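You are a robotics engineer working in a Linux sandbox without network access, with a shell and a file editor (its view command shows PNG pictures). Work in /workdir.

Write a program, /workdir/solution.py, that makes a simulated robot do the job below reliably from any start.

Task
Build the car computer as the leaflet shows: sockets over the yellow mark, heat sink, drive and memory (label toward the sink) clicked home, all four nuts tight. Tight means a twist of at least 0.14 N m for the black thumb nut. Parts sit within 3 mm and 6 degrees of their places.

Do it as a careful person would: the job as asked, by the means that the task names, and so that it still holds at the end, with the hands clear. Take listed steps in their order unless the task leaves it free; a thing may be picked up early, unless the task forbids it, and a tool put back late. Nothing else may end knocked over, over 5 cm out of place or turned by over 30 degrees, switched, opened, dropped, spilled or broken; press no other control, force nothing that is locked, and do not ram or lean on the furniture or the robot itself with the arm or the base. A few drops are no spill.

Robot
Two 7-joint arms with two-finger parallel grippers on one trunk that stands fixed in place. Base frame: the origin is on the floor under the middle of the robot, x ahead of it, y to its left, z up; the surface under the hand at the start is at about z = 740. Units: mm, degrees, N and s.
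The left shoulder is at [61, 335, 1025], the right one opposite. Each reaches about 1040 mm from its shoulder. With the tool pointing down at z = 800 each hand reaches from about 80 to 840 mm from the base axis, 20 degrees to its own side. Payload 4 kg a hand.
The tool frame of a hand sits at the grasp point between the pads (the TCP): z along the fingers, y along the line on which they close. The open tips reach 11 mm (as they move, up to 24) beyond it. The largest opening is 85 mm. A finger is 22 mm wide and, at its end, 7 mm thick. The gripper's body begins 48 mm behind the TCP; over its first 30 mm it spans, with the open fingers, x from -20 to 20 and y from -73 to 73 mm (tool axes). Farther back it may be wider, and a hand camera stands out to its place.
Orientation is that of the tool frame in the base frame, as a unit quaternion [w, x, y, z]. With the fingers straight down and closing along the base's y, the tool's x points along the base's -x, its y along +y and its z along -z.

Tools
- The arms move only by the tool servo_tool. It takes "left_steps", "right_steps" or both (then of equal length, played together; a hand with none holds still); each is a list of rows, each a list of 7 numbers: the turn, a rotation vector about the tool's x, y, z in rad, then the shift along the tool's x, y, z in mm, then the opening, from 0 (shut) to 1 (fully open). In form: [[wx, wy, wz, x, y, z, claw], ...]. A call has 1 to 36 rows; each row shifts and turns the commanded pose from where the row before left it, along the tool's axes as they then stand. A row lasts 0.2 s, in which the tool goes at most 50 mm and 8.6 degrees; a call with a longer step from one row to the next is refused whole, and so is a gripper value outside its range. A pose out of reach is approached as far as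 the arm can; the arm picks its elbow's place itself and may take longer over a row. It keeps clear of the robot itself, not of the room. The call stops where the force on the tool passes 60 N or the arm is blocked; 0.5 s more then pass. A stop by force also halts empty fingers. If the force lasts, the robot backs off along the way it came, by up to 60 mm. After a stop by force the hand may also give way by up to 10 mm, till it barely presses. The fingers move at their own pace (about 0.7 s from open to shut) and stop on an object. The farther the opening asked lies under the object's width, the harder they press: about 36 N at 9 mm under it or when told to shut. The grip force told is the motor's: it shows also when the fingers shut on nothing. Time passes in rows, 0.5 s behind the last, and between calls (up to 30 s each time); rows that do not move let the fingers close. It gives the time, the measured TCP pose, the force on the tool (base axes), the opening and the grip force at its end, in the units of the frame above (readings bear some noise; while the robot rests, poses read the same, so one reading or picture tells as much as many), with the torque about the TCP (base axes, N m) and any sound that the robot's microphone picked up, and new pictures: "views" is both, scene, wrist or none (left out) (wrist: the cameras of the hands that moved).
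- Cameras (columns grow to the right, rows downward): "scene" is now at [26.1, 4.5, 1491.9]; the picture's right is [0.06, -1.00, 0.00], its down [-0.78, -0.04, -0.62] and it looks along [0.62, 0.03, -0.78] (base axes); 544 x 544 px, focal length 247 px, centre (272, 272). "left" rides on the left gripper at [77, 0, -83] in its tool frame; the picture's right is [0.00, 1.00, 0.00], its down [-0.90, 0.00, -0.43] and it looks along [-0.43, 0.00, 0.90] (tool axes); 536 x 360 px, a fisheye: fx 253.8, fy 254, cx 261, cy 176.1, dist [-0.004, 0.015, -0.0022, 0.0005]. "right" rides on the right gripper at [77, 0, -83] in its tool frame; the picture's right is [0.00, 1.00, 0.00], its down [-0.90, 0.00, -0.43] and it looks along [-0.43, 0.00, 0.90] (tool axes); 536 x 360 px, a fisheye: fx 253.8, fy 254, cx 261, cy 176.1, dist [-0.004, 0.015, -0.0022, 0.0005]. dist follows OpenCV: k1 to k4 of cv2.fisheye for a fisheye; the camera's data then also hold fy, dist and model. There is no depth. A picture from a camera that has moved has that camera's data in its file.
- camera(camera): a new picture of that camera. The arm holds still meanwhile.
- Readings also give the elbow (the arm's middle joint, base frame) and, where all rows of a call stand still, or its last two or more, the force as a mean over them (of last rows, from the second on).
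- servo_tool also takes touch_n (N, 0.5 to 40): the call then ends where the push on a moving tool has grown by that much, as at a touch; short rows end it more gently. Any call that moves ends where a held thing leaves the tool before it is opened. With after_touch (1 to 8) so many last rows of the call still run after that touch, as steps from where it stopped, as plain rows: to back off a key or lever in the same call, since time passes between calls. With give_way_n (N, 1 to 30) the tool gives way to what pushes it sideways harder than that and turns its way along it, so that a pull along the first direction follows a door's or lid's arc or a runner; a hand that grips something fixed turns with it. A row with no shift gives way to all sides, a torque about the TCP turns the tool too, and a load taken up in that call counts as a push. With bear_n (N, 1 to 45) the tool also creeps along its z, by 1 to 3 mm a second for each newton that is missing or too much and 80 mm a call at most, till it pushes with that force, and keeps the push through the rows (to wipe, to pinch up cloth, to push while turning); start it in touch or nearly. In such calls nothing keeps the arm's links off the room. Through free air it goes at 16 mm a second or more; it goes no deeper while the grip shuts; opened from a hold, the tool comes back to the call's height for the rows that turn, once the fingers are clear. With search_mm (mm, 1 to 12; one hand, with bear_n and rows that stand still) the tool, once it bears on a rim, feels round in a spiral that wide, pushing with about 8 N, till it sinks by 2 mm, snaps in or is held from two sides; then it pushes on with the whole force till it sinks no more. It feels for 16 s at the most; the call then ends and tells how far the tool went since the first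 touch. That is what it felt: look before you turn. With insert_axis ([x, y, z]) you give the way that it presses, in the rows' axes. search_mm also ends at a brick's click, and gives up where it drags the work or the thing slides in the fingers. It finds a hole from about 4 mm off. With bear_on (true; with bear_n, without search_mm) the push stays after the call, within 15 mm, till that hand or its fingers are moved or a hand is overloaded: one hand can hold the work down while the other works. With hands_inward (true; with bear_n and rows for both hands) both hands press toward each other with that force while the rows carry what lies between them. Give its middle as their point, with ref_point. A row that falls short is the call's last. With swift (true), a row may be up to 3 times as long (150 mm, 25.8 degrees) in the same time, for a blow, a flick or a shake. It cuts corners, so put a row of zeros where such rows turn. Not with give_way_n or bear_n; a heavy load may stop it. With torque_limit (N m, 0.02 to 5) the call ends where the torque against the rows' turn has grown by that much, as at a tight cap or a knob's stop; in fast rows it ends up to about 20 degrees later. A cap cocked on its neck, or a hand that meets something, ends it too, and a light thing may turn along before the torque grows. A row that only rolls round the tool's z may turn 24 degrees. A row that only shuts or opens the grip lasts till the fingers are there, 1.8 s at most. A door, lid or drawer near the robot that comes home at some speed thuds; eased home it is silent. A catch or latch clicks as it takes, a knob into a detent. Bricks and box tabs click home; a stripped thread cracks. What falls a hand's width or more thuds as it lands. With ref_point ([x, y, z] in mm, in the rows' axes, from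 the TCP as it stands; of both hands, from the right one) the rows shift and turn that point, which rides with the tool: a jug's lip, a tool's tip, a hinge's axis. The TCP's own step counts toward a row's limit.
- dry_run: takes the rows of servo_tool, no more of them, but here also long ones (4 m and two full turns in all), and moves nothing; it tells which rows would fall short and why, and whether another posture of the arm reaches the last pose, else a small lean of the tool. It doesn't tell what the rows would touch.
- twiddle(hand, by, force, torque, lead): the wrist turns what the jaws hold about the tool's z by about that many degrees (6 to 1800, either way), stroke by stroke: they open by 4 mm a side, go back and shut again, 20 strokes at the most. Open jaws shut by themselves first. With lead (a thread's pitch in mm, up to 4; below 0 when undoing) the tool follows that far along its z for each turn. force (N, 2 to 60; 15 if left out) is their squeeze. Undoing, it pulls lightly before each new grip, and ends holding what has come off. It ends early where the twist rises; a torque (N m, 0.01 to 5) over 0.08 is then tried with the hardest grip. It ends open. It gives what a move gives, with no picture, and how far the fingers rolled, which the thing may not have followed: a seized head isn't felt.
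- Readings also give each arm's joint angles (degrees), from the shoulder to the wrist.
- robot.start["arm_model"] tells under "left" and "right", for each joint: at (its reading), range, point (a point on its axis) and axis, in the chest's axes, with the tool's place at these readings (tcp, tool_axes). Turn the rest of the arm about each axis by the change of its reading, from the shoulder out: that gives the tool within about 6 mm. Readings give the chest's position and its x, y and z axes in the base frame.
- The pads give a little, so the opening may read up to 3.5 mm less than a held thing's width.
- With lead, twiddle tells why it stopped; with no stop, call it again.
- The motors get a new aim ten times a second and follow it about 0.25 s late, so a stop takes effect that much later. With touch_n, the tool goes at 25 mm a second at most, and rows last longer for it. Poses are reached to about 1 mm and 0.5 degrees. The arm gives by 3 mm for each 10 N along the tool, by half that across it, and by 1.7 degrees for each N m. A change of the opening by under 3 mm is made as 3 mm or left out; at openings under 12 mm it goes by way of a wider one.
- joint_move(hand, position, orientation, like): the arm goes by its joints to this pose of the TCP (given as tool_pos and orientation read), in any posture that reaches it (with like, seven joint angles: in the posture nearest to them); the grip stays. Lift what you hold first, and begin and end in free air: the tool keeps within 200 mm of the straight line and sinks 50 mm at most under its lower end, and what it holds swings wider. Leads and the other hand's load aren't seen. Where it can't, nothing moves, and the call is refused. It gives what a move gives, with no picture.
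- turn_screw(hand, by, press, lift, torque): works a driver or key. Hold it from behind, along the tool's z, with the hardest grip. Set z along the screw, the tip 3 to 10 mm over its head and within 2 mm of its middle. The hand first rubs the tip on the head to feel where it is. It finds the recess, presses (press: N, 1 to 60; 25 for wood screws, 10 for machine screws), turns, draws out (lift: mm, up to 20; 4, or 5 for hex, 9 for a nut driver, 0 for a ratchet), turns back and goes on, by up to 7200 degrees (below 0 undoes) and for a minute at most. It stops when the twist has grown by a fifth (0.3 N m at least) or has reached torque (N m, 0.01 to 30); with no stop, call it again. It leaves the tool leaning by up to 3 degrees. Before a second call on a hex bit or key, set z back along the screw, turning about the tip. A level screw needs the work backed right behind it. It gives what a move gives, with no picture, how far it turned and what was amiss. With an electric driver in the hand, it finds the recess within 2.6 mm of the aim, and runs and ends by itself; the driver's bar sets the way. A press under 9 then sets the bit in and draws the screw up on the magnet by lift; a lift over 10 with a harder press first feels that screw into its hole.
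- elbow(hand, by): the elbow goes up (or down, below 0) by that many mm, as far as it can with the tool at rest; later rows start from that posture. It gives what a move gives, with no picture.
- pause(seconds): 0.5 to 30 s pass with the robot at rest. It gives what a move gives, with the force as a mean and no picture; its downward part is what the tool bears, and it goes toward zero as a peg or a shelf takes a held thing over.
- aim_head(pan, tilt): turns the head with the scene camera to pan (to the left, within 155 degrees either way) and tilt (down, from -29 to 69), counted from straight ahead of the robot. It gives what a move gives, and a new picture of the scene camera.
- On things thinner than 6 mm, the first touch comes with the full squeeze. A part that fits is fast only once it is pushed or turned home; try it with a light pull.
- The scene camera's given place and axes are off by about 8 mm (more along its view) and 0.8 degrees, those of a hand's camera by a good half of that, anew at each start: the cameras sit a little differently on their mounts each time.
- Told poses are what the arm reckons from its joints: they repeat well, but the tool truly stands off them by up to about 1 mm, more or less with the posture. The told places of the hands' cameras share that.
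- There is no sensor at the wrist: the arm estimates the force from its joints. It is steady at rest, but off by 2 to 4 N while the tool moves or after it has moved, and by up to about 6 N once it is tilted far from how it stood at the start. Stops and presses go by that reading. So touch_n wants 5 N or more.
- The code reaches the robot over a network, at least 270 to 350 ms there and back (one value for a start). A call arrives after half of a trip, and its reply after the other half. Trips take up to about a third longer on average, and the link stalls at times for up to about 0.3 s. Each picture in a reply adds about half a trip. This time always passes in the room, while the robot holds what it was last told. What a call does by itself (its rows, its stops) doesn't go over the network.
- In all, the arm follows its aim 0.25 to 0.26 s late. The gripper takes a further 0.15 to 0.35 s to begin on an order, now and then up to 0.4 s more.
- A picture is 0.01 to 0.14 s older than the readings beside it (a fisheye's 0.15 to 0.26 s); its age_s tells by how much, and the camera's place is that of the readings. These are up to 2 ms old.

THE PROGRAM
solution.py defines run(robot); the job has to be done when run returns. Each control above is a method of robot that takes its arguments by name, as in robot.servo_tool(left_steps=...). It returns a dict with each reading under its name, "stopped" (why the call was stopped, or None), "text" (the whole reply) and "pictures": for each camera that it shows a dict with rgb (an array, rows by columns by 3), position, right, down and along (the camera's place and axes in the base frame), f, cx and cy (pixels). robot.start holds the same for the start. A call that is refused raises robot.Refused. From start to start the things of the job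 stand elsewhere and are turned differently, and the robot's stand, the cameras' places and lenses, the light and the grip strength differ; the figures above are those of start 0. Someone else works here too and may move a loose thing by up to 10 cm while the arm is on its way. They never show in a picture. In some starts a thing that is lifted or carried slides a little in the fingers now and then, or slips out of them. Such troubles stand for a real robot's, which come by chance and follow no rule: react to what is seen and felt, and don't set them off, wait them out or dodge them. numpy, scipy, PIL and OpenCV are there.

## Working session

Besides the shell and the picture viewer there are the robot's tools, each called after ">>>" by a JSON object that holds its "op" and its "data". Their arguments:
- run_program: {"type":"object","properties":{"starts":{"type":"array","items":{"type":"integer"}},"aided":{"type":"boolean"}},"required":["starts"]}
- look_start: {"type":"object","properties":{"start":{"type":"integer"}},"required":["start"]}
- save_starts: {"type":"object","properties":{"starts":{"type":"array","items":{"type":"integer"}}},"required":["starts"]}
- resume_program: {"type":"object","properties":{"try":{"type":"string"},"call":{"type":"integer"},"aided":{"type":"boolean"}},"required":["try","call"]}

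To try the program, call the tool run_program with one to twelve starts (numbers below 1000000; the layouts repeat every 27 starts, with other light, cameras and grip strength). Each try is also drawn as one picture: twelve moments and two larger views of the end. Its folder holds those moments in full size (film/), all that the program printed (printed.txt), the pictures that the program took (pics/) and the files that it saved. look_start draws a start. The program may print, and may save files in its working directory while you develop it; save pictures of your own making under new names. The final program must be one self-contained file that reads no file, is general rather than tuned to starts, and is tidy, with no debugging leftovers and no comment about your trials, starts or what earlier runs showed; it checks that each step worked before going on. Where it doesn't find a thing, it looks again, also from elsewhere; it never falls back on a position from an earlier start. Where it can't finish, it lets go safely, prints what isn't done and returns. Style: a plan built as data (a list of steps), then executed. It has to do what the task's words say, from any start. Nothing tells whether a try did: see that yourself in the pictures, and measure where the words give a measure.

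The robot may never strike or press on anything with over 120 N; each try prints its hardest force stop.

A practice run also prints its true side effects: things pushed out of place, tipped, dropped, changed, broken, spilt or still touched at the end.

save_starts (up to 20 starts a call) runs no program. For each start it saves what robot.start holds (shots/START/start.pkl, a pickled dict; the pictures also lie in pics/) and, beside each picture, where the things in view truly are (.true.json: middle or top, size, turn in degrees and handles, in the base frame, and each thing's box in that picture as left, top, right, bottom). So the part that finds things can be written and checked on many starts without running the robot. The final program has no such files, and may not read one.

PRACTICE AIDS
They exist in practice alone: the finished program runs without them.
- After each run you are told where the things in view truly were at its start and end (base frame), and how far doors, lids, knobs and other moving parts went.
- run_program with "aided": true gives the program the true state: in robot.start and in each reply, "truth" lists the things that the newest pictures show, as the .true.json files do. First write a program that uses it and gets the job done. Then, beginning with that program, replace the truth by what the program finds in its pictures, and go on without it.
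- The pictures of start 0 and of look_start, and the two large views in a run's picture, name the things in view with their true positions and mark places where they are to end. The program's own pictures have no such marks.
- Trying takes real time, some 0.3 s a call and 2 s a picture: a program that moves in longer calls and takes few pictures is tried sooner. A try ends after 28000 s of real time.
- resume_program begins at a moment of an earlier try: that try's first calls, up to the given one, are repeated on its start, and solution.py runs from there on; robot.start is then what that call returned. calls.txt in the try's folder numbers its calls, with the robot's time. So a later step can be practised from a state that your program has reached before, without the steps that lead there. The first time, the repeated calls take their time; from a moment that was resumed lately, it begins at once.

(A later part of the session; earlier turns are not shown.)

View /workdir/v/a.png

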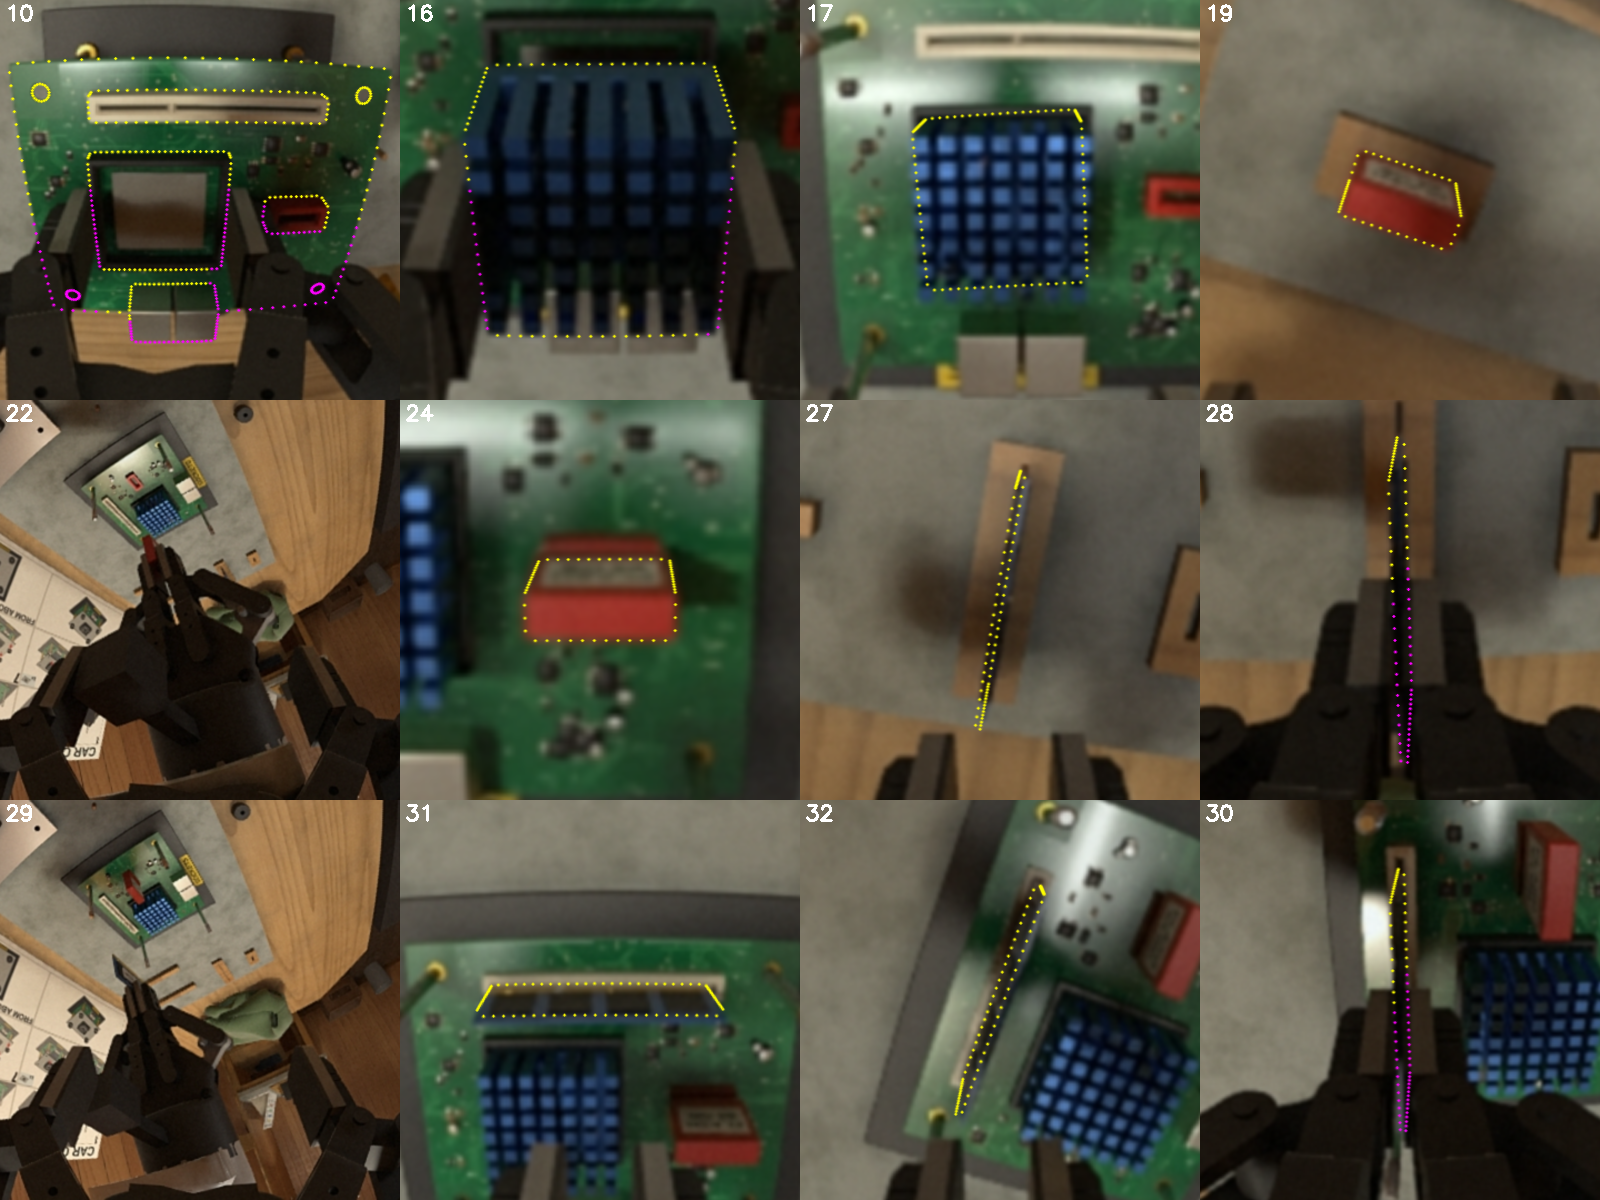

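```bash
cd /workdir; ls; ls src dev runs; wc -l src/*.py dev/*.py
```

```text
__pycache__
dev
pics
runs
shots
solution.py
src
start0
tab.py
v
dev:
ba.py
e1.py
e2.py
e3.py
env.py
lib0.py
m1.pkl
meas1.py
meas2.py
mk.sh
ortho0.py
t.py
util.py

runs:
002_start1
004_start3
005_start1
006_start3
007_start3
008_start7

src:
00_head.py
01_geom.py
02_shapes.py
03_vision.py
04_parts.py
06_arm.py
    7 src/00_head.py
   88 src/01_geom.py
  142 src/02_shapes.py
  155 src/03_vision.py
   24 src/04_parts.py
  111 src/06_arm.py
   60 dev/ba.py
   39 dev/e1.py
   17 dev/e2.py
   61 dev/e3.py
   31 dev/env.py
   45 dev/lib0.py
   63 dev/meas1.py
   26 dev/meas2.py
   17 dev/ortho0.py
    8 dev/t.py
   39 dev/util.py
  933 total
```

```bash
cd /workdir; cat src/00_head.py src/01_geom.py src/02_shapes.py
```

```text
import math

import cv2
import numpy as np
from scipy.optimize import least_squares
from scipy.spatial.transform import Rotation

# ---------------------------------------------------------------- geometry

UP = np.array([0.0, 0.0, 1.0])


def unit(v):
    v = np.asarray(v, float)
    return v / np.maximum(np.linalg.norm(v, axis=-1, keepdims=True), 1e-9)


def wrap(angle):
    return (angle + 180.0) % 360.0 - 180.0


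def frame(at=(0, 0, 0), turn=None):
    """A 4 x 4 pose from a place and a rotation matrix."""
    pose = np.eye(4)
    pose[:3, 3] = at
    if turn is not None:
        pose[:3, :3] = turn
    return pose


def spin(axis, degrees):
    return cv2.Rodrigues(unit(axis) * math.radians(degrees))[0]


def rotation(vector):
    """The rotation matrix of a rotation vector in degrees."""
    return cv2.Rodrigues(np.radians(np.asarray(vector, float)))[0]


def rotation_vector(turn):
    return Rotation.from_matrix(turn).as_rotvec(degrees=True)


def swing(a, b):
    """The shortest rotation that takes direction a to direction b."""
    a, b = unit(a), unit(b)
    axis = np.cross(a, b)
    if np.linalg.norm(axis) < 1e-9:
        return np.eye(3) if a @ b > 0 else spin(np.cross(a, [0.6, 0.8, 0.0]), 180)
    return spin(axis, angle_between(a, b))


def angle_between(a, b):
    return math.degrees(math.acos(np.clip(unit(a) @ unit(b), -1, 1)))


def inverse(pose):
    return frame(-pose[:3, :3].T @ pose[:3, 3], pose[:3, :3].T)


def apply(pose, points):
    return np.asarray(points, float) @ pose[:3, :3].T + pose[:3, 3]


def shifted(pose, by):
    return frame(pose[:3, 3] + by, pose[:3, :3])


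def raised(pose, height):
    return shifted(pose, height * UP)


def nudged(pose, step):
    """The pose shifted by step[:3] and turned about its origin by step[3:], in its own axes."""
    return pose @ frame(step[:3], rotation(step[3:6]))


def heading(v):
    return math.degrees(math.atan2(v[1], v[0]))


def tilt_of(pose):
    return angle_between(pose[:3, 2], UP)


def flat(x, y, z, yaw):
    return frame((x, y, z), spin(UP, yaw))


def gap(a, b):
    """Distance and angle between two poses."""
    return (np.linalg.norm(a[:3, 3] - b[:3, 3]),
            np.linalg.norm(rotation_vector(a[:3, :3].T @ b[:3, :3])))


# ---------------------------------------------------------------- shapes

# How the log of (red, green, blue) changes on stepping onto a thing of each colour.
TINTS = {
    "dark": (-0.33, -0.33, -0.33), "light": (0.33, 0.33, 0.33), "green": (-0.8, 1.0, -0.2),
    "brass": (0.5, 0.5, -1.0), "red": (1.0, -0.6, -0.4), "blue": (-1.0, 0.0, 0.8),
    "not green": (0.8, -1.0, 0.2), "any": (0.0, 0.0, 0.0),
}


def steps_along(length, pitch=2.0):
    count = max(3, min(24, int(length / pitch)))
    return (np.arange(count) + 0.5) / count


class Box:
    """A block between two corners. With no height it is a rectangular mark on a top face."""

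    def __init__(self, low, high, tint=None):
        self.low, self.high, self.tint = np.array(low, float), np.array(high, float), tint

    def outline(self, eye):
        """Points, tangents and inward directions of the outline as seen from eye."""
        bounds, middle, found = (self.low, self.high), (self.low + self.high) / 2, []
        faces = (eye < self.low, eye > self.high)
        if self.low[2] == self.high[2] and not faces[1][2]:
            return found
        for k in range(3):
            i, j, length = (k + 1) % 3, (k + 2) % 3, self.high[k] - self.low[k]
            for a, b in ((0, 0), (0, 1), (1, 0), (1, 1)):
                front_i = faces[a][i] and (self.low[2] < self.high[2] or i == 2)
                front_j = faces[b][j] and (self.low[2] < self.high[2] or j == 2)
                if length < 2.5 or front_i == front_j:
                    continue
                share = steps_along(length)
                points = np.tile(middle, (len(share), 1))
                points[:, i], points[:, j] = bounds[a][i], bounds[b][j]
                points[:, k] = self.low[k] + 0.6 + share * (length - 1.2)
                inward = middle - points
                inward[:, k] = 0
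                found.append((points, np.tile(np.eye(3)[k], (len(share), 1)), unit(inward)))
        return found

    def blocks(self, eye, points, margin):
        """Whether the block, grown by margin, lies between eye and each point."""
        ray = points - eye
        ray[np.abs(ray) < 1e-9] = 1e-9
        a, b = (self.low - margin - eye) / ray, (self.high + margin - eye) / ray
        enter, leave = np.minimum(a, b).max(1), np.maximum(a, b).min(1)
        return (enter < leave) & (enter < 1) & (leave > 0) & (self.high[2] > self.low[2])

    def corners(self):
        return np.array([(x, y, z) for x in (self.low[0], self.high[0])
                         for y in (self.low[1], self.high[1]) for z in (self.low[2], self.high[2])])

    def distance(self, points):
        beyond = np.maximum(self.low - points, points - self.high)
        return np.linalg.norm(np.maximum(beyond, 0), axis=1) + np.minimum(beyond.max(1), 0)


class Rod:
    """An upright cylinder. With no height it is a round mark or a hole's rim on a top face."""

    def __init__(self, x, y, radius, z0, z1, tint=None):
        self.middle, self.radius, self.z0, self.z1, self.tint = np.array([x, y], float), radius, z0, z1, tint

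    def ring(self, z, count):
        angle = np.arange(count) * 2 * math.pi / count
        outward = np.c_[np.cos(angle), np.sin(angle), np.zeros(count)]
        return np.r_[self.middle, z] + self.radius * outward, outward

    def outline(self, eye):
        found, centre = [], np.r_[self.middle, (self.z0 + self.z1) / 2]
        for z, cap_seen in ((self.z1, eye[2] > self.z1), (self.z0, eye[2] < self.z0)):
            points, outward = self.ring(z, 32 if self.radius > 5 else 20)
            if self.z0 == self.z1:
                return [(points, np.cross(UP, outward), -outward)] if cap_seen else []
            keep = (((eye - points) * outward).sum(1) > 0) != cap_seen
            found.append((points[keep], np.cross(UP, outward[keep]), unit(centre - points[keep])))
        away = eye[:2] - self.middle
        if np.hypot(*away) > 1.5 * self.radius and self.z1 - self.z0 > 3:
            half = math.acos(self.radius / np.hypot(*away))
            z = self.z0 + steps_along(self.z1 - self.z0) * (self.z1 - self.z0)
            for angle in (math.atan2(away[1], away[0]) + half, math.atan2(away[1], away[0]) - half):
                outward = np.tile([math.cos(angle), math.sin(angle), 0.0], (len(z), 1))
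                points = np.c_[np.tile(self.middle, (len(z), 1)), z] + self.radius * outward
                found.append((points, np.tile(UP, (len(z), 1)), -outward))
        return found

    def blocks(self, eye, points, margin):
        ray, start = points - eye, eye[:2] - self.middle
        ray[np.abs(ray) < 1e-9] = 1e-9
        a, b = (ray[:, :2] ** 2).sum(1), ray[:, :2] @ start
        square = b * b - a * (start @ start - (self.radius + margin) ** 2)
        root = np.sqrt(np.maximum(square, 0))
        low, high = (self.z0 - margin - eye[2]) / ray[:, 2], (self.z1 + margin - eye[2]) / ray[:, 2]
        enter = np.maximum((-b - root) / a, np.minimum(low, high))
        leave = np.minimum((-b + root) / a, np.maximum(low, high))
        return (square > 0) & (enter < leave) & (enter < 1) & (leave > 0) & (self.z1 > self.z0)

    def corners(self):
        return np.r_[self.ring(self.z0, 16)[0], self.ring(self.z1, 16)[0]]

    def distance(self, points):
        beyond = np.c_[np.hypot(*(points[:, :2] - self.middle).T) - self.radius,
                       np.maximum(self.z0 - points[:, 2], points[:, 2] - self.z1)]
        return np.linalg.norm(np.maximum(beyond, 0), axis=1) + np.minimum(beyond.max(1), 0)


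def hidden(solids, pose, eye, points, margin):
    """Which points the solids at this pose hide from the eye (all in the base frame)."""
    back = inverse(pose)
    eye, points = apply(back, eye), apply(back, points)
    blocked = np.zeros(len(points), bool)
    for solid in solids:
        blocked |= solid.blocks(eye, points, margin)
    return blocked


def corners_of(solids):
    return np.concatenate([solid.corners() for solid in solids])


def tip_reach(opening):
    """How far the finger tips reach beyond the TCP at this opening."""
    return math.sqrt(57.15 ** 2 - (opening / 2 - 5.4) ** 2) - 32.7


def gripper_solids(opening):
    """The gripper in its tool frame: pads, finger links, body, wrist and camera."""
    half, tip = opening / 2, tip_reach(opening)
    solids = [Box((-20, -48, -80), (20, 48, -48)), Rod(0, 0, 46, -320, -78), Box((55, -48, -112), (101, 48, -76))]
    for side in (1, -1):
        for width, inner, outer, z0, z1 in ((11, half, half + 7.5, tip - 38, tip),
                                            (8, half + 5, half + 14, tip - 38, tip - 12),
                                            (14, half + 1, half + 32, tip - 58, tip - 36),
                                            (20, min(half, 14), max(half + 31, 62), -80, tip - 52)):
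            y0, y1 = sorted((side * inner, side * outer))
            solids.append(Box((-width, y0, z0), (width, y1, z1)))
    return solids
```

```bash
cd /workdir; cat src/03_vision.py src/04_parts.py
```

```text
# ---------------------------------------------------------------- pictures and edge fitting

# The hand camera's nominal pose in the tool frame.
CAMERA_IN_TOOL = frame((77.0, 0.0, -82.5), spin((0, 1, 0), -25.5) @ spin(UP, 90))


class Shot:
    """A hand camera's picture. `mount` is the camera's own correction, shared by all its shots."""

    def __init__(self, picture, mount, opening):
        u, _, vt = np.linalg.svd(np.array([picture["right"], picture["down"], picture["along"]]).T)
        self.told = frame(picture["position"], u @ vt)
        self.tool = self.told @ inverse(CAMERA_IN_TOOL)
        self.mount, self.opening = mount, opening
        self.focus = np.array([picture["f"], picture["fy"]])
        self.centre = np.array([picture["cx"], picture["cy"]])
        self.lens = np.r_[picture["dist"][::-1], 1.0]
        self.image = cv2.GaussianBlur(np.asarray(picture["rgb"], np.float32), (0, 0), 0.6)
        self.covers = [(gripper_solids(opening)[:1] + gripper_solids(opening)[3:], self.tool)]

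    @property
    def pose(self):
        return nudged(self.told, self.mount)

    def pixels(self, local):
        """Where points given in the camera's frame show."""
        radius = np.maximum(np.hypot(local[..., 0], local[..., 1]), 1e-9)
        angle = np.arctan2(radius, local[..., 2])
        scale = angle * np.polyval(self.lens, angle * angle) / radius
        return local[..., :2] * scale[..., None] * self.focus + self.centre

    def project(self, points):
        return self.pixels(apply(inverse(self.pose), points))

    def rays(self, pixels):
        xy = (np.asarray(pixels, float) - self.centre) / self.focus
        radius = np.maximum(np.linalg.norm(xy, axis=-1, keepdims=True), 1e-9)
        angle = radius
        for _ in range(4):
            angle = radius / np.polyval(self.lens, angle * angle)
        return np.concatenate([xy / radius * np.sin(angle), np.cos(angle)], -1) @ self.pose[:3, :3].T

    def on_level(self, pixels, z):
        """Where the rays of these pixels meet the level z."""
        rays, eye = self.rays(pixels), self.pose[:3, 3]
        return eye + rays * (z - eye[2]) / np.minimum(rays[..., 2:], -1e-3)

    def sees(self, points, covers=(), margin=2.0):
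        """Which points lie in the picture and are not behind the gripper or another cover."""
        pixels = self.project(points)
        size = np.array(self.image.shape[1::-1])
        seen = ((pixels > 5) & (pixels < size - 6)).all(1) & (np.hypot(*(pixels - self.centre).T) < 255)
        for solids, pose in [*self.covers, *covers]:
            seen &= ~hidden(solids, pose, self.pose[:3, 3], points, margin)
        return seen


def sample(image, pixels):
    pixels = pixels.astype(np.float32)
    return cv2.remap(image, pixels[..., 0], pixels[..., 1], cv2.INTER_CUBIC, borderMode=cv2.BORDER_REPLICATE)


class Edges:
    """The picture's edges that lie nearest to a thing's outline at a guessed pose."""

    def __init__(self, shot, solids, pose, reach, covers=()):
        eye = shot.pose[:3, 3]
        pieces = [(*piece, np.tile(TINTS[solid.tint], (len(piece[0]), 1)))
                  for solid in solids if solid.tint for piece in solid.outline(apply(inverse(pose), eye))]
        points, tangents, inward, tints = (np.concatenate(column) for column in zip(*pieces))
        world = apply(pose, points)
        keep = shot.sees(world, covers) & ~hidden(solids, pose, eye, world, -0.15)
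        points, tangents, inward, tints = points[keep], tangents[keep], inward[keep], tints[keep]
        self.shot, self.expected = shot, len(points)
        self.points, self.pixels, self.normals = np.zeros((0, 3)), np.zeros((0, 2)), np.zeros((0, 2))
        if not len(points):
            return
        pixels = shot.project(world[keep])
        along = unit(shot.project(apply(pose, points + 0.1 * tangents)) - pixels)
        normals = along[:, ::-1] * (1, -1)
        normals *= np.sign(((shot.project(apply(pose, points + 0.1 * inward)) - pixels) * normals).sum(1))[:, None]
        offsets = np.arange(-reach - 2, reach + 2.01, 0.5)
        line = pixels[:, None] + offsets[:, None] * normals[:, None]
        colours = sum(sample(shot.image, line + k * along[:, None]) for k in (-0.8, 0, 0.8)) / 3
        slope = np.linalg.norm(colours[:, 4:-2] - colours[:, 2:-4], axis=2)
        logs = np.log(np.maximum(colours, 0) + 8)
        change = logs[:, 6:] - logs[:, :-6]
        score = np.where(tints.any(1)[:, None], (change * tints[:, None]).sum(2), np.abs(change).mean(2))
        offsets = offsets[3:-3]
        peak = np.zeros(slope.shape, bool)
        peak[:, 1:-1] = (slope[:, 1:-1] >= slope[:, :-2]) & (slope[:, 1:-1] > slope[:, 2:])
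        score = np.where(peak & (score > 0.07) & (slope > 2.5),
                         np.sqrt(np.abs(score) * slope) * np.exp(-0.5 * (offsets / (reach + 0.5)) ** 2), 0)
        rows = np.flatnonzero(score.max(1) > 0)
        best = score[rows].argmax(1)
        before, at, after = slope[rows, best - 1], slope[rows, best], slope[rows, best + 1]
        shift = offsets[best] + 0.25 * (before - after) / np.minimum(before - 2 * at + after, -1e-6)
        self.points, self.normals = points[rows], normals[rows]
        self.pixels = pixels[rows] + shift[:, None] * normals[rows]

    def misses(self, pose):
        """How many pixels the outline at this pose lies off each edge."""
        return ((self.shot.project(apply(pose, self.points)) - self.pixels) * self.normals).sum(1)


def solve(misses, start, prior, softness, rounds=3):
    """Robust Gauss-Newton: small misses(x) in pixels, against the pull of prior(x) in sigmas."""
    x, probes = np.array(start, float), np.eye(len(start)) * 1e-3
    for _ in range(rounds):
        miss, pull = misses(x), prior(x)
        weight = 1 / (1 + (miss / softness) ** 2) / max(softness, 0.7) ** 2
        slopes = np.array([misses(x + probe) - miss for probe in probes]) / 1e-3
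        pulls = np.array([prior(x + probe) - pull for probe in probes]) / 1e-3
        x -= np.linalg.solve((slopes * weight) @ slopes.T + pulls @ pulls.T + 1e-6 * np.eye(len(x)),
                             (slopes * weight) @ miss + pulls @ pull)
    return x


def fit(solids, guess, shots, slack, reaches=(6, 4, 2.5, 1.5, 1.5), covers=(), anchor=None):
    """The pose that lays the solids' outlines on the pictures' edges, and the share that matches.

    slack: how far (mm and degrees, in the thing's axes) it may plausibly be from anchor or guess.
    """
    pose, back = guess, inverse(guess if anchor is None else anchor)

    def prior(step):
        offset = back @ nudged(pose, step)
        return np.r_[offset[:3, 3], np.degrees(cv2.Rodrigues(offset[:3, :3])[0].ravel())] / slack

    for reach in reaches:
        edges = [Edges(shot, solids, pose, reach, covers) for shot in shots]
        pose = nudged(pose, solve(lambda step: np.concatenate([e.misses(nudged(pose, step)) for e in edges]),
                                  np.zeros(6), prior, reach / 3))
    close = sum((np.abs(e.misses(pose)) < 0.9).sum() for e in edges)
    return pose, close / max(sum(e.expected for e in edges), 25)


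def calibrate(mount, things, shots):
    """Refines a camera's mount, in place, together with the (solids, pose) pairs that its shots show."""
    poses = [pose for _, pose in things]
    slack = np.r_[4, 4, 4, 0.5, 0.5, 0.5, np.full(6 * len(poses), 50.0)]
    for reach in (12, 9, 6, 4, 3, 2, 1.5, 1.5):
        edges = [[Edges(shot, solids, pose, reach) for shot in shots] for (solids, _), pose in zip(things, poses)]

        def misses(x):
            mount[:] = x[:6]
            return np.concatenate([e.misses(nudged(pose, step))
                                   for pose, step, seen in zip(poses, x[6:].reshape(-1, 6), edges) for e in seen])

        x = solve(misses, np.r_[mount, np.zeros(6 * len(poses))], lambda x: x / slack, reach / 3)
        share = (np.abs(misses(x)) < 0.9).sum() / max(sum(e.expected for seen in edges for e in seen), 25)
        poses = [nudged(pose, step) for pose, step in zip(poses, x[6:].reshape(-1, 6))]
    return poses, share


# ---------------------------------------------------------------- the kit
# Plates and board: origin amid the holes on the top face, sockets and yellow mark toward -x.

STUDS = [(44.0, 54.0), (44.0, -54.0), (-44.0, 54.0), (-44.0, -54.0)]
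STUD_TOP = 70.0

BASE = [Box((-68, -80, -4), (68, 80, 0), "dark"), Box((-67, -14.5, 0), (-55.6, 36, 0), "brass"),
        *[Rod(x, y, 4.8, 0, 10) for x, y in STUDS], *[Rod(x, y, 4.8, 10, 10, "brass") for x, y in STUDS],
        *[Rod(x, y, 2.1, 10, STUD_TOP - 1, "any") for x, y in STUDS]]
BOARD = [Box((-54, -64, -1.6), (54, 64, 0)), Box((-54.1, -64.1, 0), (54.1, 64.1, 0), "green"),
         *[Rod(x, y, 2.9, 0, 0, "not green") for x, y in STUDS],
         Box((-23, -7, 0), (23, 39, 6), "dark"), Box((36, -37, 0), (44, 37, 7.5), "light"),
         Box((-4.9, -43.9, 0), (4.9, -22.1, 9), "red"), Box((-54.7, -6, 0), (-36.3, 28, 16.3), "any")]
PLATE = [Box((-57.6, -70, -3), (57.6, 70, 0), "any"), *[Rod(x, y, 2.4, 0, 0, "dark") for x, y in STUDS],
         Box((-23.9, -23.9, 0), (23.9, 23.9, 13), "dark")]

# Small parts: origin amid the lower end. Card and drive are thin along x, the card's label toward -x.
SINK = [Box((-19.9, -19.9, 0), (19.9, 19.9, 26), "blue")]
CARD = [Box((-0.7, -33.8, 0), (0.7, 33.8, 30), "any")]
DRIVE = [Box((-3.9, -12.3, 7), (3.9, 12.3, 35), "red"), Box((-2.2, -6, 0), (2.2, 6, 7))]
SPACER = [Rod(0, 0, 5.9, 0, 45, "brass"), Rod(0, 0, 2.6, 45, 45, "dark")]
NUT = [Rod(0, 0, 10.8, 4.5, 15, "dark"), Rod(0, 0, 5.9, 0, 4.5, "brass"), Rod(0, 0, 2.6, 15, 15, "dark")]
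```

```bash
cd /workdir; cat src/06_arm.py dev/util.py dev/e3.py dev/env.py dev/mk.sh
```

```text
# ---------------------------------------------------------------- arms

FINGERS_DOWN = np.diag([-1.0, 1.0, -1.0])


def tool_pose(at, yaw, lean=(0, 0, 0)):
    """Fingers down, turned by yaw (0: camera toward the robot), then leant by a rotation vector."""
    return frame(at, rotation(lean) @ spin(UP, yaw) @ FINGERS_DOWN)


def yaw_and_lean(pose):
    lean = swing(-UP, pose[:3, 2])
    return heading((lean.T @ pose[:3, :3] @ FINGERS_DOWN)[:, 0]), rotation_vector(lean)


class Arm:
    def __init__(self, robot, name, readings):
        self.robot, self.name, self.readings = robot, name, readings
        model = robot.start["arm_model"][name]
        joints = np.array(model["point"])
        self.shoulder = joints[1] + robot.start["chest position"]
        self.upper, self.fore = (np.linalg.norm(joints[i + 2] - joints[i]) for i in (1, 3))
        self.hand = np.linalg.norm(model["tcp"] - joints[5])
        self.side = 1 if name == "left" else -1
        self.mount, self.bias = np.zeros(6), np.zeros(3)
        self.claw = min(85.0, self.opening)

    def read(self, key):
        return np.array(self.readings[f"{self.name}_{key}"], float)

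    @property
    def opening(self):
        return float(self.read("grip_width"))

    @property
    def pose(self):
        w, x, y, z = self.read("orientation")
        return frame(self.read("tool_pos") + self.bias, Rotation.from_quat([x, y, z, w]).as_matrix())

    def call(self, control, **arguments):
        reply = getattr(self.robot, control)(**arguments)
        self.readings.update(reply)
        return reply

    def posture(self, pose):
        """Joint angles that reach the pose with the elbow up, and the reach to spare."""
        wrist = pose[:3, 3] - self.hand * pose[:3, 2] - self.shoulder
        span, bearing = np.linalg.norm(wrist), heading(wrist)
        spare = self.upper + self.fore - span
        span = min(span, self.upper + self.fore - 0.01)
        elbow = math.degrees(math.acos(np.clip((span ** 2 - self.upper ** 2 - self.fore ** 2)
                                               / (2 * self.upper * self.fore), -1, 1)))
        lift = angle_between(UP, wrist) - math.degrees(math.asin(self.fore * math.sin(math.radians(elbow)) / span))
        across = spin(UP, bearing)[:, 1]
        forearm = spin(across, lift + elbow) @ UP
        hinge = unit(np.cross(forearm, pose[:3, 2]))
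        twist = math.degrees(math.atan2(np.cross(across, hinge) @ forearm, across @ hinge))
        roll = math.degrees(math.atan2(np.cross(-hinge, pose[:3, 1]) @ pose[:3, 2], -hinge @ pose[:3, 1]))
        return np.array([-self.side * bearing, lift, 0, elbow, self.side * twist,
                         angle_between(forearm, pose[:3, 2]), self.side * roll]), spare

    def bearing(self, point):
        return heading(np.asarray(point) - self.shoulder)

    def turned(self, pose):
        """The yaw counted on from the wrist's middle, so that paths keep off the wrist's stop."""
        yaw, lean = yaw_and_lean(pose)
        middle = self.bearing(pose[:3, 3] - self.hand * pose[:3, 2]) + 180
        return middle + wrap(yaw - middle), lean

    def rows(self, poses, speed=40.0, turn=8.0):
        rows, last = [], self.pose
        for goal in poses:
            (yaw0, lean0), (yaw1, lean1) = self.turned(last), self.turned(goal)
            if gap(last, goal)[1] < 10:
                yaw1 = yaw0 + wrap(yaw1 - yaw0)
            start, way = last[:3, 3], goal[:3, 3] - last[:3, 3]
            angle = abs(yaw1 - yaw0) + np.linalg.norm(lean1 - lean0)
            count = max(1, math.ceil(max(np.linalg.norm(way) / speed, angle / turn)))
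            for share in np.arange(1, count + 1) / count:
                pose = tool_pose(start + share * way, yaw0 + share * (yaw1 - yaw0), lean0 + share * (lean1 - lean0))
                step = inverse(last) @ pose
                rows.append([*np.radians(rotation_vector(step[:3, :3])).tolist(), *step[:3, 3].tolist(),
                             self.claw / 85])
                last = pose
        return rows

    def play(self, rows, **options):
        for first in range(0, len(rows), 36):
            reply = self.call("servo_tool", **{f"{self.name}_steps": rows[first:first + 36]}, views="none", **options)
            if reply["stopped"]:
                break
        return reply

    def still(self, count=1):
        return [[0.0] * 6 + [self.claw / 85]] * count

    def move(self, *poses, speed=40.0, turn=8.0, **options):
        return self.play(self.rows(poses, speed, turn), **options)

    def grip(self, opening):
        self.claw = float(opening)
        self.play(self.still())
        return self.opening

    def look(self):
        shot = Shot(self.call("camera", camera=self.name)["pictures"][self.name], self.mount, self.opening)
        self.bias = shot.tool[:3, 3] - self.read("tool_pos")
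        return shot


import pickle
def short(r,h):
    t=[l[:200] for l in r['text'].split('\n') if not l.startswith(('left_','right_','chest','head','t:','stopped in','left joints','right joints'))]
    return f"t={r.get('t')} {r.get(h+'_tool_pos')} F={r.get(h+'_ft_force')} T={r.get(h+'_wrist_torque')} w={r.get(h+'_grip_width')} gf={r.get(h+'_finger_force')} stop={(r['stopped'] or '')[:170]} {t}"
SHOTS=[]
_look=Arm.look
def _logged(self,tag=''):
    reply=self.call("camera",camera=self.name); pic=reply["pictures"][self.name]
    shot=Shot(pic,self.mount,self.opening); self.bias=shot.tool[:3,3]-self.read("tool_pos")
    SHOTS.append(dict(hand=self.name,pic=pic,mount=self.mount.copy(),opening=self.opening,tag=tag,truth=reply.get('truth'),items=[]))
    shot.log=SHOTS[-1]
    pickle.dump(SHOTS[-1],open(f'shot{len(SHOTS)-1:03d}.pkl','wb'))
    return shot
Arm.look=_logged
def note(shot,name,pose):
    shot.log['items'].append((name,pose)); shot.log['mount']=shot.mount.copy()
    pickle.dump(shot.log,open(f'shot{[i for i,s in enumerate(SHOTS) if s is shot.log][0]:03d}.pkl','wb'))
def ps(p): return f"{p[:3,3].round(2).tolist()} {rotation_vector(p[:3,:3]).round(2).tolist()}"
def truths(rd,name): return [t for t in rd['truth'] if t['name']==name]
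def tpose(t,dz,dyaw=90): return flat(t['centre'][0],t['centre'][1],t['foot_top_z'][0]+dz,t['yaw']+dyaw)
def view_pose(target,dist,yaw,lean=(0,0,0),off=-8):
    p=tool_pose((0,0,0),yaw,lean); c=p@CAMERA_IN_TOOL
    d=c[:3,:3]@np.array([0,math.sin(math.radians(off)),math.cos(math.radians(off))])
    return shifted(p,np.array(target)-dist*d-c[:3,3])
def settle(A,g,tol=.35,n=4):
    for i in range(n):
        e=A.pose[:3,3]-g[:3,3]
        if i and np.hypot(*e[:2])<tol and abs(e[2])<1: break
        A.move(g if i<2 else shifted(g,e*.4))
def calib(A,solids,name,guess,target):
    mid=A.bearing(target)+180; across=spin(UP,mid-180)[:,1]; out=spin(UP,mid-180)[:,0]
    S=[]
    for dy,lean in ((0,0*across),(75,-8*across),(135,-25*across),(40,-12*across+20*out),(-40,-12*across-20*out),(-75,-8*across),(-135,-25*across)):
        g=view_pose(target,200,mid+dy,lean); A.move(g); S.append(A.look('cal'))
        print('  view',gap(A.pose,g),A.posture(g)[1],A.read('joint angles'))
    (pose,),q=calibrate(A.mount,[(solids,guess)],S)
    for s in S: note(s,name,pose)
    print('calibrated',A.name,A.mount.round(2),ps(pose),q)
    return pose
def run(robot):
    rd=dict(robot.start); L=Arm(robot,'left',rd); R=Arm(robot,'right',rd); T=dict(rd)
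    R.move(tool_pose((430,-380,1000),200))
    g=tpose(truths(T,'computer base plate')[0],4)
    L.move(tool_pose((g[0,3],g[1,3]+50,950),150))
    base=calib(L,BASE,'BASE',g,g[:3,3]+20*UP)
    def measure(A,solids,name,guess,yaws,dist=175,slack=(5,5,3,2,2,5),h=10,reaches=(8,6,4,2.5,1.5,1.5)):
        S=[]
        for y in yaws:
            v=view_pose(guess[:3,3]+h*UP,dist,y)
            if np.linalg.norm(v[:2,3]-A.pose[:2,3])>100: A.move(shifted(A.pose,(900-A.pose[2,3])*UP),shifted(v,(900-v[2,3])*UP),v)
            else: A.move(v)
            S.append(A.look(name))
        p,q=fit(solids,guess,S,slack,reaches)
        for s in S: note(s,name,p)
        print('measured',name,ps(p),round(q,2)); return p
    def pick(A,g,opening):
        A.grip(opening); A.move(raised(g,40)); settle(A,raised(g,15)); r=A.move(g,speed=4,touch_n=8); print(' down',short(r,A.name))
        before=A.pose; A.grip(0); print(' grip',short(A.call('pause',seconds=.5),A.name)); return before
    def inhand(A,solids,name,held,slack=(2,2,1,3,3,3)):
        s=A.look('held'); p,q=fit(solids,s.tool@held,[s],slack); note(s,name,p)
        h=inverse(s.tool)@p; print(' in hand change',ps(inverse(held)@h),round(q,2)); return h
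    def steps(A,goal,mm,n):
        for i in range(n):
            r=A.play([[0,0,0,0,0,mm,A.claw/85]]+A.still(2)); print('  step',round(A.pose[2,3]-goal[2,3],1),short(r,A.name))
            if r['stopped'] or r[A.name+'_ft_force'][2]>48: break
    # board
    b=measure(L,BOARD,'BOARD',tpose(truths(T,'main board')[0],1.6),[180,130])
    g=b@tool_pose((0,16,tip_reach(46)+1),180); pick(L,g,56); held=inverse(L.pose)@b
    L.move(raised(g,40),speed=10); held=inhand(L,BOARD,'BOARD',held)
    seat=base@frame((0,0,11.6)); L.move(raised(g,110),raised(seat@inverse(held),75),speed=25); held=inhand(L,BOARD,'BOARD',held)
    goal=seat@inverse(held); settle(L,raised(goal,63))
    r=L.move(raised(goal,45),speed=2,touch_n=8); print(' onto studs',L.pose[2,3]-goal[2,3],short(r,'left'))
    r=L.move(raised(goal,-4),speed=4,touch_n=10); print(' down',L.pose[2,3]-goal[2,3],short(r,'left'))
    L.grip(56); L.move(raised(goal,100),speed=20)
    b=measure(L,BOARD,'BOARD',seat,[180,130],dist=185); print('board on base',ps(inverse(base)@b))
    # sink
    t=truths(T,'blue heat sink')[0]; p=measure(L,SINK,'SINK',flat(*t['centre'][:2],t['foot_top_z'][0],wrap(t['yaw']*4)/4),[200,110])
    g=p@tool_pose((0,0,tip_reach(40)+9),180); pick(L,g,60); held=inverse(L.pose)@p
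    L.move(raised(g,40),speed=10); held=inhand(L,SINK,'SINK',held)
    seat=b@frame((0,16,3)); L.move(raised(g,130),raised(seat@inverse(held),100),raised(seat@inverse(held),20),speed=25); held=inhand(L,SINK,'SINK',held)
    goal=seat@inverse(held); settle(L,raised(goal,7))
    r=L.move(raised(goal,-3),speed=1.5,touch_n=8); print(' touch',L.pose[2,3]-goal[2,3],short(r,'left'))
    steps(L,goal,2,8)
    L.move(raised(L.pose,12),speed=3); print(' pull',short(L.call('pause',seconds=.5),'left'))
    L.grip(52); L.move(raised(goal,100),speed=20)
    measure(L,SINK,'SINK',seat,[180,130],dist=185)
    for solids,name,tn,dz,seat,w,h in ((DRIVE,'DRIVE','red flash drive',0,b@frame((0,-33,2)),8,20),(CARD,'CARD','blue memory card',0,b@frame((40,0,1)),2,16)):
        p=measure(L,solids,name,tpose(truths(T,tn)[0],dz),[200,100],reaches=(5,4,2.5,1.5,1.5))
        g=p@tool_pose((0,0,tip_reach(w)+h),90); pick(L,g,w+14); held=inverse(L.pose)@p
        r=L.move(raised(g,40),speed=5); print(' lift',short(r,'left')); held=inhand(L,solids,name,held)
        R.move(view_pose(L.pose[:3,3]*[0,0,1]+[560,0,70],230,60,(35,0,0)))
        L.move(raised(g,130),raised(seat@inverse(held),100),speed=25); R.look('watch'); R.move(tool_pose((430,-380,1000),200))
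        L.move(raised(seat@inverse(held),20),speed=25); held=inhand(L,solids,name,held)
        goal=seat@inverse(held); settle(L,raised(goal,11))
        r=L.move(raised(goal,-3),speed=1.5,touch_n=8); print(' touch',L.pose[2,3]-goal[2,3],short(r,'left'))
        steps(L,goal,2,8)
        L.move(raised(L.pose,10),speed=3); print(' pull',short(L.call('pause',seconds=.5),'left'))
        L.grip(w+12); L.move(raised(goal,100),speed=20)
        measure(L,solids,name,seat,[180,110],dist=185,reaches=(5,4,2.5,1.5,1.5))
    L.move(tool_pose((430,380,1000),160))
import glob,pickle,sys,os
_ns=globals()
for _f in sorted(glob.glob('/workdir/src/*.py')):
    exec(compile(open(_f).read(),_f,'exec'),_ns)
def draw(shot,items,scale=3,crop=None,reach=1.5,flip=False):
    im=cv2.resize(np.clip(shot.image,0,255).astype(np.uint8)[:,:,::-1],None,fx=scale,fy=scale,interpolation=cv2.INTER_CUBIC)
    allp=[]
    for solids,pose in items:
        eye=shot.pose[:3,3]
        pts=np.concatenate([p[0] for s in solids if s.tint for p in s.outline(apply(inverse(pose),eye))])
        w=apply(pose,pts); k=~hidden(solids,pose,eye,w,-.15); w=w[k]; vis=shot.sees(w)
        for p,v in zip(shot.project(w),vis):
            q=(p+.5)*scale-.5; allp.append(q)
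            if abs(q).max()<1e4: cv2.circle(im,(int(round(q[0]*16)),int(round(q[1]*16))),14,(0,255,255) if v else (255,0,255),-1,cv2.LINE_AA,4)
    if crop:
        allp=np.array(allp); c=(allp.min(0)+allp.max(0))/2
        im=cv2.getRectSubPix(im,(crop[0],crop[1]),(float(c[0]),float(c[1])))
    return im
def grid(ims,n):
    ims=list(ims)
    while len(ims)%n: ims.append(np.zeros_like(ims[0]))
    return np.vstack([np.hstack(ims[i:i+n]) for i in range(0,len(ims),n)])
def load(run):
    out=[]
    for f in sorted(glob.glob(f'/workdir/runs/{run}*/shot*.pkl')):
        d=pickle.load(open(f,'rb')); s=Shot(d['pic'],d['mount'],d['opening']); s.log=d; out.append(s)
    return out
def show(s,scale=3,crop=(400,400),raw=False):
    items=[(globals()[n],p) for n,p in s.log['items']]
    if not items: return cv2.resize(np.clip(s.image,0,255).astype(np.uint8)[:,88:448,::-1],crop,interpolation=cv2.INTER_CUBIC)
    return draw(s,items,scale,crop)
#!/bin/bash
# usage: mk.sh experiment.py
cat /workdir/src/*.py $1 > /workdir/solution.py; python3 -m py_compile /workdir/solution.py; date
```

```bash
cd /workdir; ls start0/pics runs/008_start7 | head -70; cat runs/008_start7/calls.txt | cut -c1-150 | tail -120
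```

```text
runs/008_start7:
calls.txt
film
film.png
pics
printed.txt
shot000.pkl
shot001.pkl
shot002.pkl
shot003.pkl
shot004.pkl
shot005.pkl
shot006.pkl
shot007.pkl
shot008.pkl
shot009.pkl
shot010.pkl
shot011.pkl
shot012.pkl
shot013.pkl
shot014.pkl
shot015.pkl
shot016.pkl
shot017.pkl
shot018.pkl
shot019.pkl
shot020.pkl
shot021.pkl
shot022.pkl
shot023.pkl
shot024.pkl
shot025.pkl
shot026.pkl
shot027.pkl
shot028.pkl
shot029.pkl
shot030.pkl
shot031.pkl
shot032.pkl
solution.py

start0/pics:
000_left.json
000_left.png
000_right.json
000_right.png
000_scene.json
000_scene.png
36 68.1 s servo_tool
37 71.0 s servo_tool
38 74.4 s servo_tool
39 76.3 s servo_tool
40 78.3 s servo_tool
41 79.5 s servo_tool
42 79.8 s camera
43 82.3 s servo_tool
44 82.7 s camera
45 86.2 s servo_tool
46 86.5 s camera
47 90.0 s servo_tool
48 90.3 s camera
49 92.0 s servo_tool
50 95.6 s servo_tool
51 96.6 s servo_tool
52 98.3 s servo_tool
53 100.4 s servo_tool
54 101.8 s pause
55 103.4 s servo_tool
56 103.8 s camera
57 108.2 s servo_tool
58 108.6 s camera
59 109.8 s servo_tool
60 110.8 s servo_tool
61 111.8 s servo_tool
62 114.3 s servo_tool
63 115.8 s servo_tool
64 117.2 s servo_tool
65 118.6 s servo_tool
66 120.1 s servo_tool
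67 121.5 s servo_tool
68 122.9 s servo_tool
69 124.4 s servo_tool
70 125.8 s servo_tool
71 127.5 s servo_tool
72 128.8 s pause
73 131.1 s servo_tool
74 132.9 s servo_tool
75 134.0 s servo_tool
76 134.3 s camera
77 136.8 s servo_tool
78 137.2 s camera
79 140.7 s servo_tool
80 141.1 s camera
81 144.7 s servo_tool
82 145.0 s camera
83 146.9 s servo_tool
84 148.2 s servo_tool
85 149.2 s servo_tool
86 150.8 s servo_tool
87 152.5 s servo_tool
88 153.8 s pause
89 156.3 s servo_tool
90 156.6 s camera
91 162.0 s servo_tool
92 166.1 s servo_tool
93 166.4 s camera
94 171.8 s servo_tool
95 173.5 s servo_tool
96 173.8 s camera
97 175.2 s servo_tool
98 176.4 s servo_tool
99 177.4 s servo_tool
100 178.6 s servo_tool
101 181.4 s servo_tool
102 182.8 s servo_tool
103 184.3 s servo_tool
104 185.8 s servo_tool
105 187.2 s servo_tool
106 188.6 s servo_tool
107 190.1 s servo_tool
108 191.5 s servo_tool
109 193.0 s servo_tool
110 194.6 s servo_tool
111 196.0 s pause
112 197.6 s servo_tool
113 199.4 s servo_tool
114 202.6 s servo_tool
115 203.0 s camera
116 205.8 s servo_tool
117 206.2 s camera
118 210.3 s servo_tool
119 210.7 s camera
120 214.3 s servo_tool
121 214.6 s camera
122 216.3 s servo_tool
123 217.6 s servo_tool
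124 218.7 s servo_tool
125 220.4 s servo_tool
126 222.0 s servo_tool
127 223.3 s pause
128 225.8 s servo_tool
129 226.1 s camera
130 231.7 s servo_tool
131 235.5 s servo_tool
132 235.9 s camera
133 241.4 s servo_tool
134 243.0 s servo_tool
135 243.4 s camera
136 244.7 s servo_tool
137 245.7 s servo_tool
138 247.7 s servo_tool
139 249.1 s servo_tool
140 250.6 s servo_tool
141 252.1 s servo_tool
142 253.6 s servo_tool
143 255.0 s servo_tool
144 256.5 s servo_tool
145 257.9 s servo_tool
146 259.4 s servo_tool
147 261.0 s servo_tool
148 262.4 s pause
149 264.8 s servo_tool
150 266.6 s servo_tool
151 269.9 s servo_tool
152 270.2 s camera
153 273.1 s servo_tool
154 273.5 s camera
155 276.8 s servo_tool
```

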